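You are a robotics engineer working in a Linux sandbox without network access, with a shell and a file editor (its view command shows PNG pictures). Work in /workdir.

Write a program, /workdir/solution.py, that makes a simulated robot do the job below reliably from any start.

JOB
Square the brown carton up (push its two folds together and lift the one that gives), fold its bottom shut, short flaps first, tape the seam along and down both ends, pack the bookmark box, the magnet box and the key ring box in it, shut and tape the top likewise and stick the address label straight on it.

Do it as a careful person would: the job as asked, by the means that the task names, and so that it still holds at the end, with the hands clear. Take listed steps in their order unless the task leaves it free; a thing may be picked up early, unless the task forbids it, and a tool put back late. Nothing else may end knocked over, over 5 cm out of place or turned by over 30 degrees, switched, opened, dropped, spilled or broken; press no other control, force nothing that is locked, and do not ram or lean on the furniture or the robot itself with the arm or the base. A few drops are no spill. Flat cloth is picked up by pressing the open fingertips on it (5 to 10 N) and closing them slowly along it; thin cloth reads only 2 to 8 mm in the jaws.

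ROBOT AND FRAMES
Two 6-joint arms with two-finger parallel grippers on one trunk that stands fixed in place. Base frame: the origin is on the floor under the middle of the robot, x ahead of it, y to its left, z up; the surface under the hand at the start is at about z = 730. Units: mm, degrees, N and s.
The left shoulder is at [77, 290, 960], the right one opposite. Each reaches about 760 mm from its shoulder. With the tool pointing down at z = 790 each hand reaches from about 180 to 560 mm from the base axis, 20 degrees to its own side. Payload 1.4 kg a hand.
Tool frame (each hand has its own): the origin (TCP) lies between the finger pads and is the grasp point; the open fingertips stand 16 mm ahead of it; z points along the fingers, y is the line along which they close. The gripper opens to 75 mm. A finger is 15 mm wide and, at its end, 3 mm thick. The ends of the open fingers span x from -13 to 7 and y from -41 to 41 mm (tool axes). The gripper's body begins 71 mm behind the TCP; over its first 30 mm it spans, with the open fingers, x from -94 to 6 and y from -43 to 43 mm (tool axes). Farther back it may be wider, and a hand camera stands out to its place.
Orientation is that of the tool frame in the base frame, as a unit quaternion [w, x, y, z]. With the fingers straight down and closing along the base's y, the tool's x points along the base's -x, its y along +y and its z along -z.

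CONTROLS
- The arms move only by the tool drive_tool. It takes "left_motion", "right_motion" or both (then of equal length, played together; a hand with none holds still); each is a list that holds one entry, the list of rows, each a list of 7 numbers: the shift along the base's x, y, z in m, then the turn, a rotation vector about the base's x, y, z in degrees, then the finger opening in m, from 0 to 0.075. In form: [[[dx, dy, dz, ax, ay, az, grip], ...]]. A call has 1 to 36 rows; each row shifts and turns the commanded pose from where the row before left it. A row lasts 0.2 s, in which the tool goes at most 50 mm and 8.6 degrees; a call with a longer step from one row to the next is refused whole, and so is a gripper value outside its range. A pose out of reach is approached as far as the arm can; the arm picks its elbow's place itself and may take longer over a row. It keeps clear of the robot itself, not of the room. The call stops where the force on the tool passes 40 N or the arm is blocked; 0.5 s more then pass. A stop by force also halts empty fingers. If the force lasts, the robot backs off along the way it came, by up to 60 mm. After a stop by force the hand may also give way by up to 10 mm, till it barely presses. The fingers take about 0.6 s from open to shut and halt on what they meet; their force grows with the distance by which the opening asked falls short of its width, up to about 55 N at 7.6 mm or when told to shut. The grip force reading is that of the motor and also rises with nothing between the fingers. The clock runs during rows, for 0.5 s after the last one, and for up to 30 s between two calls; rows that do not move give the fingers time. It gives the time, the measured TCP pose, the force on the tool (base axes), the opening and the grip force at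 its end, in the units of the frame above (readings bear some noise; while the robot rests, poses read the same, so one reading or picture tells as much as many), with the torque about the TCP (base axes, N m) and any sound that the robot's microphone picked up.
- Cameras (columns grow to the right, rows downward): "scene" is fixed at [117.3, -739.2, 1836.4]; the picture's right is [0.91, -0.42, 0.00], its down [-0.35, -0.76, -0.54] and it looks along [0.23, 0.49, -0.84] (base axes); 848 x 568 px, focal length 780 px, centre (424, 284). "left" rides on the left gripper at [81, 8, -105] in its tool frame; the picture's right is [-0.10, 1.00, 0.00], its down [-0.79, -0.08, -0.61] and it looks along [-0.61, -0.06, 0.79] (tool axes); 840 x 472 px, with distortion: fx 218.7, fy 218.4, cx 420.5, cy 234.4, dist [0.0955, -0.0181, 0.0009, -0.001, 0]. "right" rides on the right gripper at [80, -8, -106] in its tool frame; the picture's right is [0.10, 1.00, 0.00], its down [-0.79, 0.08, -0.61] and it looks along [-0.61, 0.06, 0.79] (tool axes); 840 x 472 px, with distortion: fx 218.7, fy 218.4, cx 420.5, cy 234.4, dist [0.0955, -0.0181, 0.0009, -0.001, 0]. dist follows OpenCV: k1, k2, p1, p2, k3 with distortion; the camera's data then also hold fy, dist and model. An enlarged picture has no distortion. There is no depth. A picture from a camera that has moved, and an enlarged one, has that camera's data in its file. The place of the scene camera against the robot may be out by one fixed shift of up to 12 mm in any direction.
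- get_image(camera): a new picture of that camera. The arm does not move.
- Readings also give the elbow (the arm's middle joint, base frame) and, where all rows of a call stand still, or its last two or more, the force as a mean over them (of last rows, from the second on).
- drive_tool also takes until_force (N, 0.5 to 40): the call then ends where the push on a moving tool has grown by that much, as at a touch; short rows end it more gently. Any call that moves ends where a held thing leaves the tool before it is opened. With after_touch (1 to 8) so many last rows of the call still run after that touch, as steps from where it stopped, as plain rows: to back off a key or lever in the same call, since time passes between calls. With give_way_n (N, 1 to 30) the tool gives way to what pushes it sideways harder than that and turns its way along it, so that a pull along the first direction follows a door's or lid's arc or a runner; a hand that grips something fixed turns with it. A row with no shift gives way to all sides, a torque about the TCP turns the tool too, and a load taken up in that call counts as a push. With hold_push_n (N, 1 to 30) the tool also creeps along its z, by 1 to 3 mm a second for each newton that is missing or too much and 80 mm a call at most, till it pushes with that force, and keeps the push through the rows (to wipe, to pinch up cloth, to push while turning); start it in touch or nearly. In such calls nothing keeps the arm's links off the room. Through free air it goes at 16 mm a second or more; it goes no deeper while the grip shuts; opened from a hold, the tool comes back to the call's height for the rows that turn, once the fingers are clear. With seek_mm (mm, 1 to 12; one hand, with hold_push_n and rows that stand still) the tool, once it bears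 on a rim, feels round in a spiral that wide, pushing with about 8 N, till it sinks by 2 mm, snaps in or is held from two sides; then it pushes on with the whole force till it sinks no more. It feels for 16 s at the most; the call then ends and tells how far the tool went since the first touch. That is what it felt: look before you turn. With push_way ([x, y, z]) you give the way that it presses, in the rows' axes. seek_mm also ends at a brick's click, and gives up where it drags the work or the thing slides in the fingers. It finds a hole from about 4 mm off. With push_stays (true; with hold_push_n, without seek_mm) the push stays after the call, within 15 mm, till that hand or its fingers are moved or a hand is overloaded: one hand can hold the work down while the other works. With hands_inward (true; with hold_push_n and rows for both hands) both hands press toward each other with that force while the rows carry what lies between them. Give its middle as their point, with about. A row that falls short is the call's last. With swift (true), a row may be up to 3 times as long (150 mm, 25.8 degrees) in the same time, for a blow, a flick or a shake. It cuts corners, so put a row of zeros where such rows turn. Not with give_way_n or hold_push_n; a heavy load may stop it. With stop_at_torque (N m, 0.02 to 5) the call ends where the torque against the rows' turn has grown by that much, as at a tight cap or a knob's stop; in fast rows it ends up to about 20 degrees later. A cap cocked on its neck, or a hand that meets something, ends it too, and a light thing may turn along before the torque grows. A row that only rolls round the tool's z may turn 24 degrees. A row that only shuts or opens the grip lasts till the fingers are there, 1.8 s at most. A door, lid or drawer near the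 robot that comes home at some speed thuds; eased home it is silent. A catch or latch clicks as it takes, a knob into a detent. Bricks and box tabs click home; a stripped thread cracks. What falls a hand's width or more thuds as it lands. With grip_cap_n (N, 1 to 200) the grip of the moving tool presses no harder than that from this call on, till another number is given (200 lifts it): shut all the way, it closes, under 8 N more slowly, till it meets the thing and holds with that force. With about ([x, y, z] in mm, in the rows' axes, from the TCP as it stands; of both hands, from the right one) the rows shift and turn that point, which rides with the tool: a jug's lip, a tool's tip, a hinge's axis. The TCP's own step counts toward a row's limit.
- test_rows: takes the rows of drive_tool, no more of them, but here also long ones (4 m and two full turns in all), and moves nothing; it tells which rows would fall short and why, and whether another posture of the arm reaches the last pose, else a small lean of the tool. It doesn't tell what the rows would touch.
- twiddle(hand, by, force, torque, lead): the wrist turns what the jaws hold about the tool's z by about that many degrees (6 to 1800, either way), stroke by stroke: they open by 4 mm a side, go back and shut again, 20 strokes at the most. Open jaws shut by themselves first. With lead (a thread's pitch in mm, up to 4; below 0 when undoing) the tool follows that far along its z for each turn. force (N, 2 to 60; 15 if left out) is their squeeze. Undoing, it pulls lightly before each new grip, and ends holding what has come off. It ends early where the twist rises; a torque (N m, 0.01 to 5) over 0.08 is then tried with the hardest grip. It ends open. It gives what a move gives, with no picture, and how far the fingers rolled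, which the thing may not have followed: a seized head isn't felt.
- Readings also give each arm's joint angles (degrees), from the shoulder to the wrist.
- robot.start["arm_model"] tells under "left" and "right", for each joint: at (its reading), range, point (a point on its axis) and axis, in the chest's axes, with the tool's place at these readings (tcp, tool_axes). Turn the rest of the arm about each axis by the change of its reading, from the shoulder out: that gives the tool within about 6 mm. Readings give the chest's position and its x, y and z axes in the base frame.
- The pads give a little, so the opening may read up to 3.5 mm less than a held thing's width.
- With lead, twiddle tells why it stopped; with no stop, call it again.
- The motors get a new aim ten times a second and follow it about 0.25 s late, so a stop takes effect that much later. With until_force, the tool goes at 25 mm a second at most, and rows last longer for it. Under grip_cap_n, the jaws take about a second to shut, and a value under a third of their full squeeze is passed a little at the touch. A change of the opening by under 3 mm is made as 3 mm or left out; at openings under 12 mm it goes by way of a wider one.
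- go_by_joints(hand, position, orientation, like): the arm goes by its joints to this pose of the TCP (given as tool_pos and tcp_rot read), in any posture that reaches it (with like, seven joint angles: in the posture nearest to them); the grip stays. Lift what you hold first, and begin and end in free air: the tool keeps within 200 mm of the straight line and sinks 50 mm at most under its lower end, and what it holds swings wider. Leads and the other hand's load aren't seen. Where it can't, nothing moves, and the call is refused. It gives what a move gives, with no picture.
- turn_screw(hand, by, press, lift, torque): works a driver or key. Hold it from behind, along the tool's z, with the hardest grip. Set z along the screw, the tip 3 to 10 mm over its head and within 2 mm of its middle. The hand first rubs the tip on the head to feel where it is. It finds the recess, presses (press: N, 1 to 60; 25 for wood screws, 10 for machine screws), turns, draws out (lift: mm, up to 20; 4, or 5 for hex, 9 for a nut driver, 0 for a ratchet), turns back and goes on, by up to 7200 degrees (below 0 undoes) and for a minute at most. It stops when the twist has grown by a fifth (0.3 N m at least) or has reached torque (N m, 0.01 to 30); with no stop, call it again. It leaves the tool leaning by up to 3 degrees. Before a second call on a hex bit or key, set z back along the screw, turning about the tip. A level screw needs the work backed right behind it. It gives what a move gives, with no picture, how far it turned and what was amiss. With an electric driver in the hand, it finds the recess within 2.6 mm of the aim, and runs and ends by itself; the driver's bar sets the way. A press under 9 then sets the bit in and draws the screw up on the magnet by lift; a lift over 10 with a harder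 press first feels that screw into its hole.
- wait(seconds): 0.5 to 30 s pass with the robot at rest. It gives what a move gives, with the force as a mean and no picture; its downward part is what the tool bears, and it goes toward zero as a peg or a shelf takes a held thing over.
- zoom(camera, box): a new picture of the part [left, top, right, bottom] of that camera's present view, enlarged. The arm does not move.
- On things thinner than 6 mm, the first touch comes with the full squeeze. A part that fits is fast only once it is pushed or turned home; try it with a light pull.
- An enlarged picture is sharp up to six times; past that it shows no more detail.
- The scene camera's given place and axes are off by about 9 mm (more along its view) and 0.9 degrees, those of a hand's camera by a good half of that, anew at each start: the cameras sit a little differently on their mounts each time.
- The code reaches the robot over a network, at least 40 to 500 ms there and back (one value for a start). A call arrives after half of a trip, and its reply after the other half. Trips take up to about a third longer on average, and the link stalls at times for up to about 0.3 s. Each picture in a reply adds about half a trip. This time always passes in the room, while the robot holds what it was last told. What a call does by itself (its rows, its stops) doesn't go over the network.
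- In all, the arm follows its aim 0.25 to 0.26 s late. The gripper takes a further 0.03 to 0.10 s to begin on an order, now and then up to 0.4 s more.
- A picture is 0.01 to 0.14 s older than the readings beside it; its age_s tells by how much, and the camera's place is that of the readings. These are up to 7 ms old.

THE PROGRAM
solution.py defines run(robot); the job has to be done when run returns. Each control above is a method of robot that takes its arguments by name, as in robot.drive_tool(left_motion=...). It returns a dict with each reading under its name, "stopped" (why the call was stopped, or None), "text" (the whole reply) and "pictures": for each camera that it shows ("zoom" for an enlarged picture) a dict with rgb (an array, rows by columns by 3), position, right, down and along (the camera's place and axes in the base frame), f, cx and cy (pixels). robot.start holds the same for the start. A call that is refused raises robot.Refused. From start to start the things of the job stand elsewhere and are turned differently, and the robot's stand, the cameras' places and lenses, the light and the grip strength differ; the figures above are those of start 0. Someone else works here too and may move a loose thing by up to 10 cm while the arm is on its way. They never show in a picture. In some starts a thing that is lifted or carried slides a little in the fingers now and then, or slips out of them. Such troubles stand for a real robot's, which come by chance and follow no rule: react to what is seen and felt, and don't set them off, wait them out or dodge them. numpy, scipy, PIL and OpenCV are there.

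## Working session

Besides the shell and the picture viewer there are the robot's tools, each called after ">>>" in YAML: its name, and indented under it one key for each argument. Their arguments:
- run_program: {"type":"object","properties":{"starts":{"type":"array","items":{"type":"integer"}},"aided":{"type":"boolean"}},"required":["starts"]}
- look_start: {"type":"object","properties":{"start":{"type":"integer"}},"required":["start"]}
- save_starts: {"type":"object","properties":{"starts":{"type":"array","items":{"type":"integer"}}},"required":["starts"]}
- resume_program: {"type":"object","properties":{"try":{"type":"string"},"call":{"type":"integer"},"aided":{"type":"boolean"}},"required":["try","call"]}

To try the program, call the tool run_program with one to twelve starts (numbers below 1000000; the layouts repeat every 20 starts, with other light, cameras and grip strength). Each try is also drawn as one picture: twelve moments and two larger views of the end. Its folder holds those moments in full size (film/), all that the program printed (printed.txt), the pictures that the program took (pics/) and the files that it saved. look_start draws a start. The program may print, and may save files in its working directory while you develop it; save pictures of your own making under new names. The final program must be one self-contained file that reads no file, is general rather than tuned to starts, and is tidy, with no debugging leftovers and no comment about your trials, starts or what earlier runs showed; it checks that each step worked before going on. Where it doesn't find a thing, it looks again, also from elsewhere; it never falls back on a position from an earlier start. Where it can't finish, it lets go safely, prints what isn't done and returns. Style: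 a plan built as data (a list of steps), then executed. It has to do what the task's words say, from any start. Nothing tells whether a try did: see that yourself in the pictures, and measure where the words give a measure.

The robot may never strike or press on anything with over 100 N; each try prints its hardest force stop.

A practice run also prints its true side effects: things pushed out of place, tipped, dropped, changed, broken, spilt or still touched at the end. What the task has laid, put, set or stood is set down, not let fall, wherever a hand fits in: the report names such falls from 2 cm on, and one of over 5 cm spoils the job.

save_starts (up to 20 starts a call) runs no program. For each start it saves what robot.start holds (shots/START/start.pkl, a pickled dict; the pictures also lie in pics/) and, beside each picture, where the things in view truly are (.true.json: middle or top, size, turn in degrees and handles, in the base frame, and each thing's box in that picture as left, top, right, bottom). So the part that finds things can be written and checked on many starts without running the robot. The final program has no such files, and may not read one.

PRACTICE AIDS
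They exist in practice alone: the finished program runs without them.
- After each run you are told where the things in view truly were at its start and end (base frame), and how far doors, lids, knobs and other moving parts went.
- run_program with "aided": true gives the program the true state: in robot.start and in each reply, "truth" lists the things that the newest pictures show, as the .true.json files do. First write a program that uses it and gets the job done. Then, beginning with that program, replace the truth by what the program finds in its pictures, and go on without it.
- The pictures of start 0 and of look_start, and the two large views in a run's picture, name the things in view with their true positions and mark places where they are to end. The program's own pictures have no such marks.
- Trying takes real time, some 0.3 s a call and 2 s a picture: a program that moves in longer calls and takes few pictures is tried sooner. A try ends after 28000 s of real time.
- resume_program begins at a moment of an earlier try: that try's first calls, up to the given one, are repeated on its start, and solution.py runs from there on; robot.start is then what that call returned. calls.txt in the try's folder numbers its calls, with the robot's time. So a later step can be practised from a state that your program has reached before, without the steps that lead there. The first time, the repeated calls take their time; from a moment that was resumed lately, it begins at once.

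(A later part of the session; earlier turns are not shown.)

View /workdir/w/a.png

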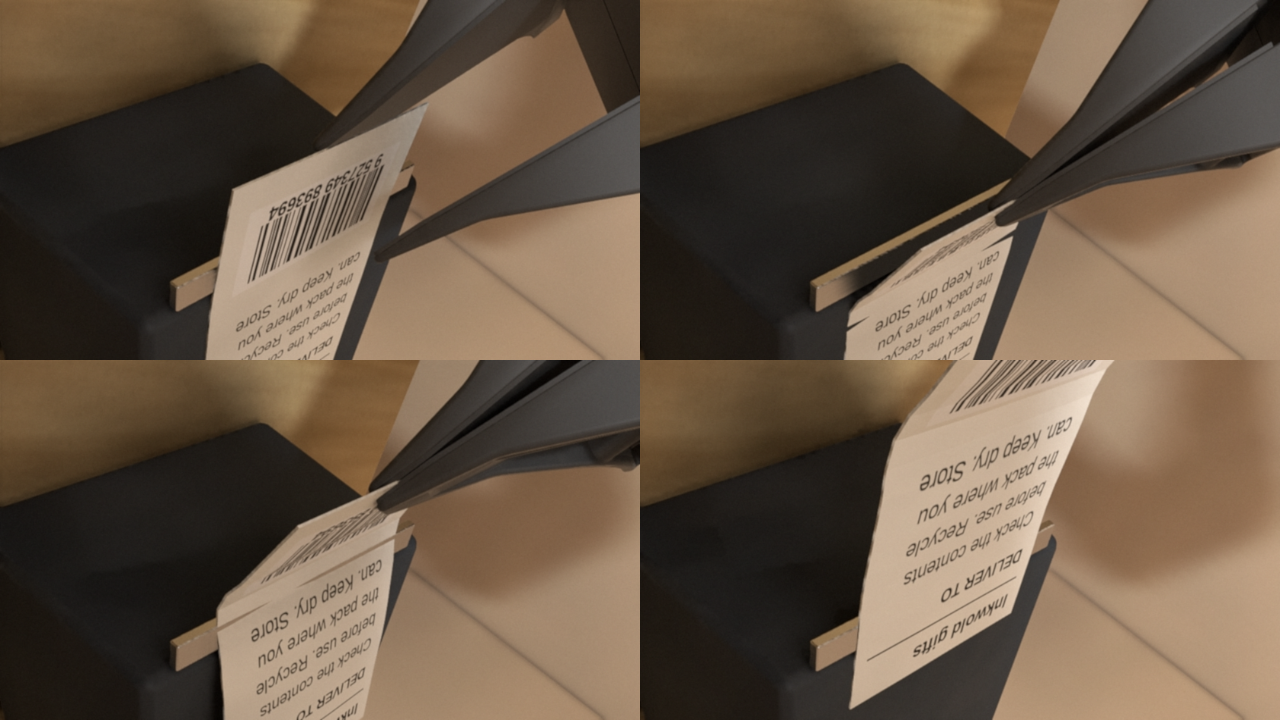

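```bash
cd /workdir/dev; python3 - <<'E'
import glob,json,os,numpy as np
for r in ('108_start201','108_start219'):
    fs=sorted(glob.glob(f'/workdir/runs/{r}/pics/*.png'),key=lambda f:int(os.path.basename(f).split('_')[0])); fs=[f for f in fs if 'scene' not in f]
    J=[json.load(open(f[:-4]+'.json')) for f in fs]; P=np.array([j['position'] for j in J])
    for k in range(len(fs)-13,len(fs)): print(os.path.basename(fs[k]),P[k].round(),np.round(J[k]['along'],1),round(np.linalg.norm(P[k]-P[k-1])))
E
sed -n '/def view_from/,/def locate/p' ../fin/f_job.py | head -40
```

```text
752_right.png [ 336. -464. 1008.] [0.8 0.5 0.3] 482
808_left.png [ 237.   15. 1006.] [ 0.4 -0.8 -0.5] 489
814_right.png [ 311. -500.  925.] [ 0.9  0.4 -0.3] 527
818_left.png [ 367.  170. 1104.] [ 0.5 -0.6 -0.6] 696
822_right.png [ 197. -262. 1085.] [ 0.8  0.3 -0.5] 465
827_left.png [317. 160. 888.] [ 0.7 -0.5 -0.5] 482
839_right.png [ 408. -383.  987.] [ 0.1  0.9 -0.5] 560
840_right.png [ 408. -383.  987.] [ 0.1  0.9 -0.5] 0
862_right.png [ 414. -385.  988.] [ 0.1  0.9 -0.5] 6
876_right.png [ 329. -346. 1051.] [ 0.7  0.6 -0.5] 113
879_right.png [ 247. -487. 1064.] [ 0.6 -0.6 -0.5] 164
882_right.png [ 237. -727.  925.] [ 0.6  0.5 -0.6] 277
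893_right.png [ 240. -482. 1062.] [ 0.6 -0.6 -0.5] 280
746_right.png [ 529. -290. 1009.] [0.5 0.8 0.3] 469
804_left.png [ 238.   90. 1000.] [ 0.6 -0.6 -0.5] 478
808_right.png [ 478. -330.  859.] [ 0.8  0.6 -0. ] 504
812_left.png [ 434.  194. 1052.] [ 0.9 -0.3 -0.3] 560
817_right.png [ 301. -149. 1084.] [ 0.6  0.6 -0.5] 369
823_left.png [493. 197. 887.] [ 0.8 -0.5 -0.4] 442
835_right.png [ 539. -176.  993.] [-0.3  0.8 -0.5] 390
836_right.png [ 539. -176.  993.] [-0.3  0.8 -0.5] 0
855_right.png [ 541. -175.  992.] [-0.3  0.8 -0.5] 2
869_right.png [ 406. -183. 1035.] [ 0.6  0.5 -0.5] 142
872_right.png [ 335. -540. 1059.] [ 0.5 -0.7 -0.5] 365
874_right.png [ 294. -727.  904.] [ 0.8  0.4 -0.5] 246
888_right.png [ 446. -473. 1009.] [ 0.8 -0.4 -0.4] 314
    def view_from(self, hand, eye, target):
        """Takes the camera to about the eye, with the target in plain sight."""
        arm, solids, other = self.rig[hand], self.rig.solids(), self.rig[OTHER[hand]].bulk()

        def aims():
            for *shift, roll in nearest_first((0, -50, 50, -100, -160), both_ways(65, 2), (0, -50, 50, 100), both_ways(30, 3)):
                rotation = axes(target - eye - shift, SHOULDER[hand] - eye - 150 * UP) @ rz(roll) @ ry(9)
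                yield Aim(eye + shift - rotation @ arm.model.mount_at, rotation, 75.0 if arm.cargo is None else 0.0)

        def score(aim, floor):
            q, margin = arm.solve(aim)
            return 3 * margin if 3 * margin <= max(floor, 0) else min(3 * margin, self.rig.clearance(hand, q, 75, solids, other))

        self.rig.travel({hand: choose(aims(), score, f"look with the {hand} hand", least=8)})
        return View(self.rig, hand)

    def screens(self, name):
        """What may hide a thing from the cameras."""
        held = [self.rig[hand].cargo.carried(self.rig[hand].here()) for hand, load in self.loads.items() if load.name != name]
        standing = [thing for other, thing in self.things.items() if other not in (name, "unknown", "table")]
        return ROBOT_BODY + [part for thing in standing + held for part in thing.blocks()]

    def locate(self, name, views, spans, free):
```

```bash
cd /workdir/dev; cat > vf.py <<'E'
"""vf.py RUN_startN ... : close-ups of a final-build try: bottom ends, top ends, label"""
import sys,glob,json,os,cv2,numpy as np
rows=[]
for r in sys.argv[1:]:
    num=lambda f:int(os.path.basename(f).split('_')[0])
    fs=sorted(glob.glob(f'/workdir/runs/{r}/pics/*.png'),key=num); fs=[f for f in fs if 'scene' not in f]; N=[num(f) for f in fs]
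    J=[json.load(open(f[:-4]+'.json')) for f in fs]; P=np.array([j['position'] for j in J])
    pairs=[k for k in range(30,len(fs)-1) if 'left' in fs[k] and 'right' in fs[k+1] and N[k]-N[k-1]>44 and N[k-1]-N[k-2]==1]
    def cut(k,w=330,h=210,f=300):
        im=cv2.imread(fs[k]); j=J[k]; R=np.array([j['right'],j['down'],j['along']]); z=R[2]*np.cos(.5)-R[1]*np.sin(.5); x=np.cross(z,[0,0,1]); x/=np.linalg.norm(x); y=np.cross(z,x)
        u,v=np.meshgrid(np.arange(w)-w/2,np.arange(h)-h/2); d=(u[...,None]*x+v[...,None]*y+f*z)@R.T; q=d[...,:2]/d[...,2:]; r2=(q**2).sum(-1,keepdims=True)
        q=q*(1+j['dist'][0]*r2+j['dist'][1]*r2**2)*j['f']+(j['cx'],j['cy']); o=cv2.remap(im,q.astype('f4'),None,cv2.INTER_CUBIC)
        o=np.clip(o*(140/np.median(o[...,2])),0,255).astype('u1'); cv2.putText(o,r[9:]+' '+os.path.basename(fs[k])[:-4],(3,14),0,.5,(255,255,255)); return o
    print(r,[N[k] for k in pairs])
    gap=np.argmax(np.diff(pairs)); b,t=pairs[gap],pairs[-1]
    lab=[k for k in range(t+2,len(fs)) if 'right' in fs[k] and J[k]['along'][1]>.1 and P[k,1]>-480 and N[k]-N[k-1]>11][-1]
    rows.append(np.hstack([cut(k) for k in (b,b+1,t,t+1,lab)]))
cv2.imwrite('/workdir/w/a.png',np.vstack(rows))
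E
python3 vf.py 108_start201 108_start203 108_start214 108_start219
```

```text
108_start201 [421, 808]
108_start203 [397, 789]
108_start214 [391, 851]
108_start219 [352, 804]
```

View /workdir/w/a.png

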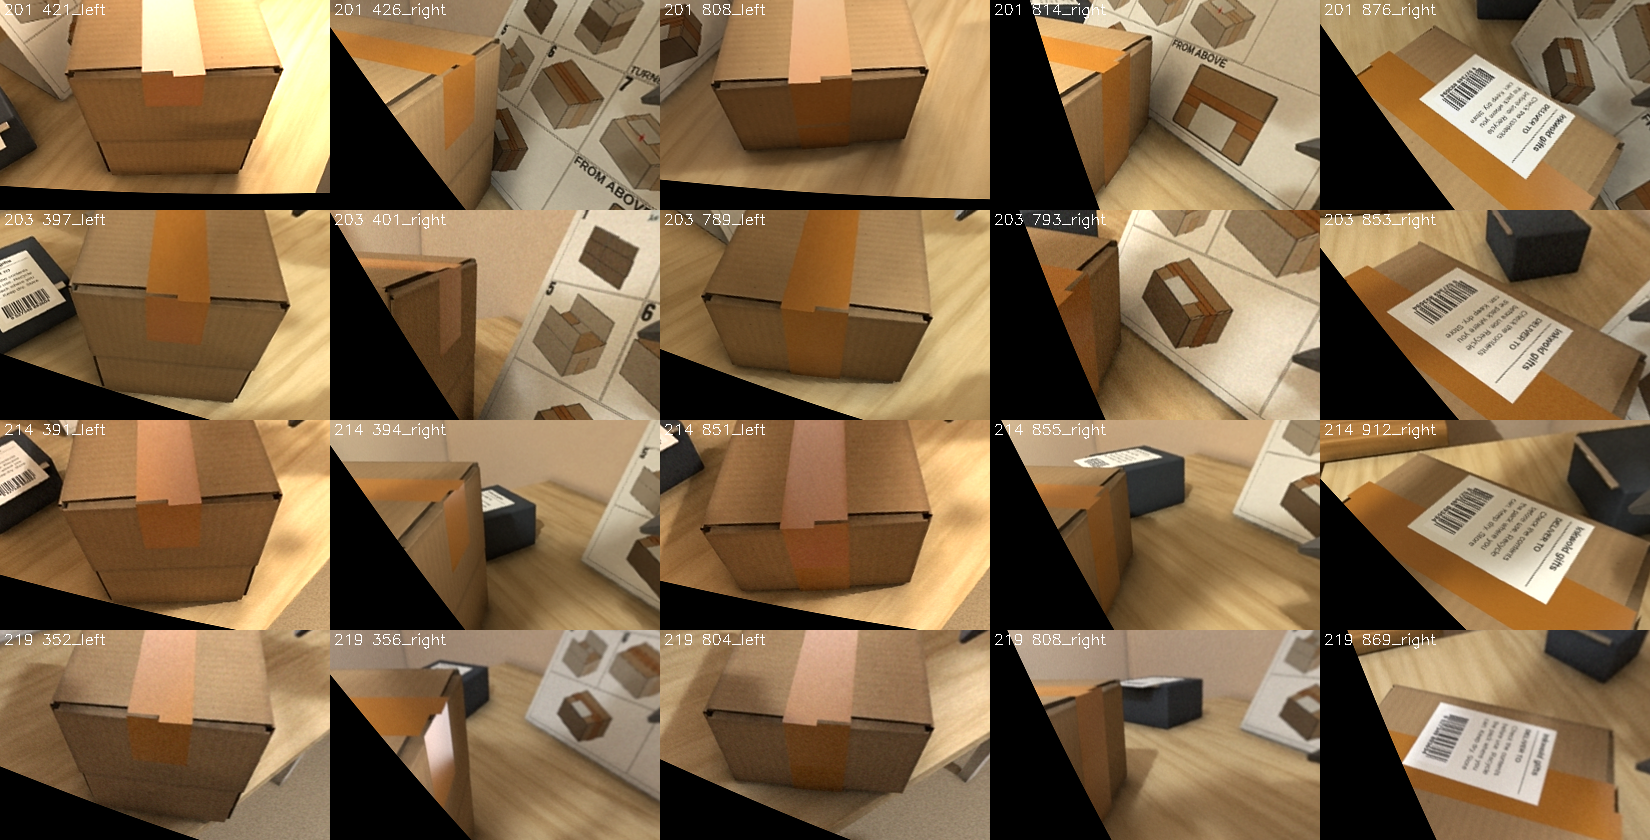

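```bash
cd /workdir/dev; python3 vf.py 108_start206 108_start208 108_start211 108_start218; cp ../solution.py /workdir/w/solution_108.py
```

```text
108_start206 [437, 835]
108_start208 [375, 753]
108_start211 [381, 726]
108_start218 [387, 750]
```

View /workdir/w/a.png

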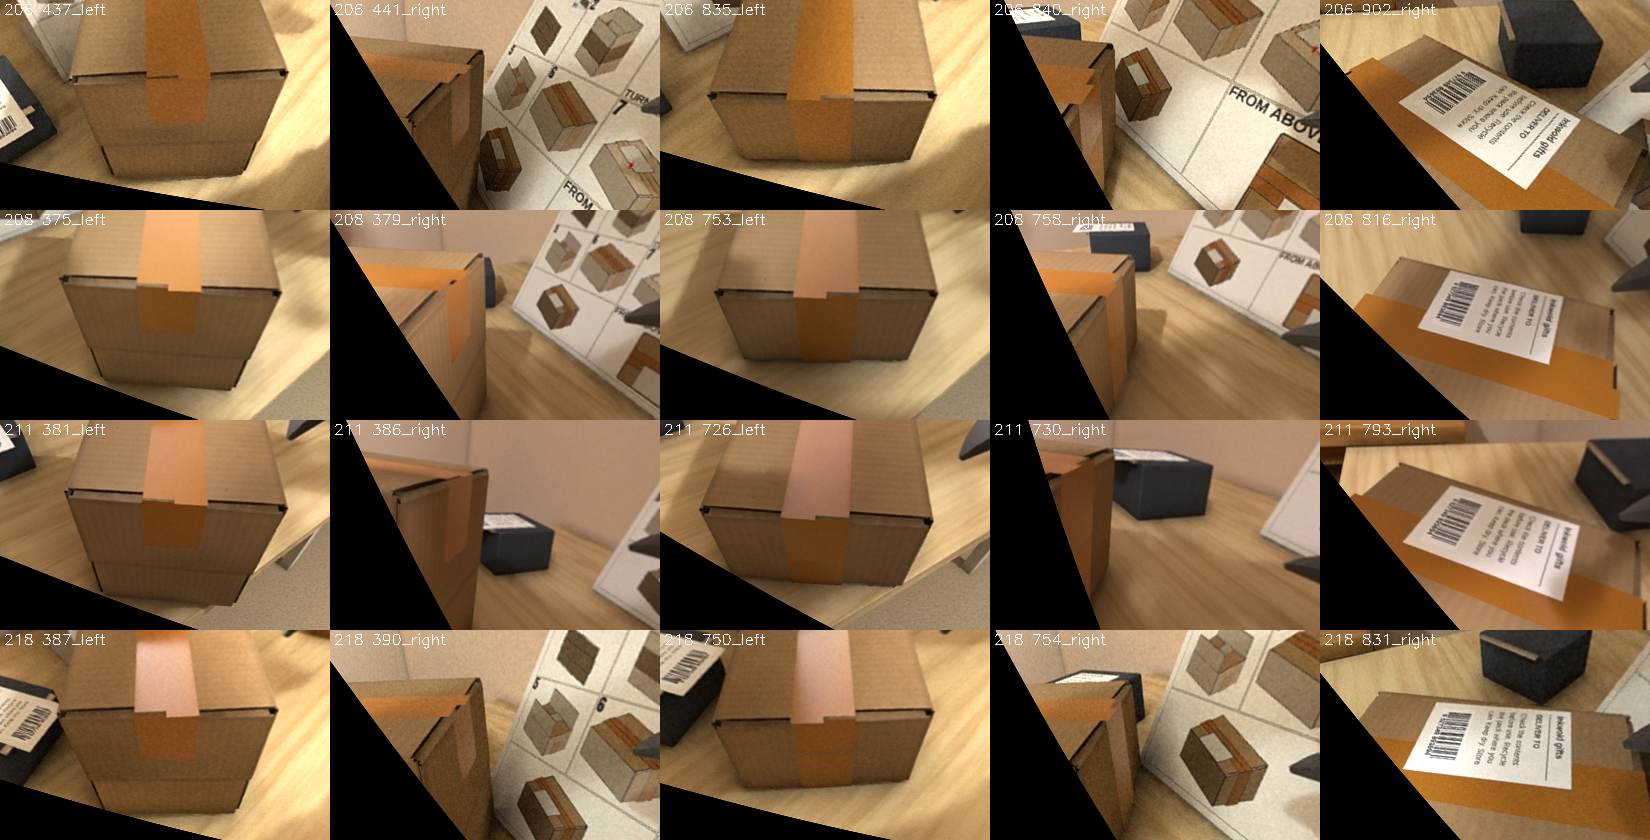

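```bash
cd /workdir/runs; cat > /workdir/dev/pv.py <<'E'
"""pv.py RUN_startN n1 n2 ... : raw pictures by file number"""
import sys,glob,cv2,numpy as np
I=[]
for n in sys.argv[2:]:
    f=glob.glob(f'/workdir/runs/{sys.argv[1]}/pics/{int(n):03d}_*.png')[0]; im=cv2.resize(cv2.imread(f),(560,315),interpolation=cv2.INTER_AREA); cv2.putText(im,f.split('/')[-1],(3,14),0,.5,(255,255,255)); I.append(im)
I+=[I[0]*0]*(-len(I)%3); cv2.imwrite('/workdir/w/a.png',np.vstack([np.hstack(I[k:k+3]) for k in range(0,len(I),3)]))
E
ls 108_start219/pics | grep png | awk -F_ '$1>620' | tr '\n' ' '; echo; ls 108_start214/pics | grep png | awk -F_ '$1>720' | tr '\n' ' '; echo; grep -n wait 108_start219/calls.txt 108_start214/calls.txt; grep -c image 108_start219/calls.txt; awk '$1>580 && $1<720 && /image/ {printf "%s@%s ",$1,$2}' 108_start219/calls.txt
```

```text
622_left.png 623_right.png 625_right.png 627_right.png 636_left.png 637_right.png 661_right.png 665_left.png 668_right.png 671_right.png 678_left.png 686_left.png 687_right.png 689_right.png 692_right.png 695_right.png 708_right.png 711_right.png 714_right.png 716_right.png 730_right.png 732_right.png 736_right.png 745_left.png 746_right.png 804_left.png 808_right.png 812_left.png 817_right.png 823_left.png 835_right.png 836_right.png 855_right.png 869_right.png 872_right.png 874_right.png 888_right.png 
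721_right.png 724_left.png 731_left.png 732_right.png 734_right.png 746_left.png 755_left.png 764_left.png 765_right.png 767_right.png 769_right.png 779_right.png 782_right.png 784_right.png 786_right.png 794_left.png 795_right.png 851_left.png 855_right.png 858_left.png 861_right.png 867_left.png 880_right.png 881_right.png 898_right.png 912_right.png 915_right.png 918_right.png 932_right.png 
108_start219/calls.txt:597:597 1121.2 s wait
108_start219/calls.txt:650:650 1231.3 s wait
108_start214/calls.txt:62:62 163.9 s wait
108_start214/calls.txt:560:560 1047.5 s wait
108_start214/calls.txt:578:578 1082.5 s wait
108_start214/calls.txt:721:721 1342.7 s wait
140
583@1101.1 584@1101.4 608@1152.4 611@1161.6 614@1169.7 617@1174.5 624@1186.5 632@1199.8 633@1200.2 635@1204.4 638@1208.8 641@1214.5 653@1237.0 656@1241.7 659@1246.0 661@1250.0 675@1279.3 677@1282.8 680@1288.4 689@1307.3 690@1307.7 
```

```bash
cd /workdir/dev; python3 pv.py 108_start219 636 637 661 665 686 687 695 708 716; sed -n '583,612p' ../runs/108_start219/calls.txt | tr '\n' ';' | sed 's/ s drive_tool//g'
```

```text
583 1101.1 s get_image;584 1101.4 s get_image;585 1103.0;586 1105.5;587 1106.7;588 1107.8;589 1108.7;590 1109.9;591 1111.0;592 1112.1;593 1113.5;594 1115.4;595 1117.3;596 1119.5;597 1121.2 s wait;598 1124.3;599 1132.4;600 1136.2;601 1137.7;602 1138.8;603 1140.0;604 1140.9;605 1142.4;606 1146.6;607 1152.2;608 1152.4 s get_image;609 1157.4;610 1161.3;611 1161.6 s get_image;612 1165.7;
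```

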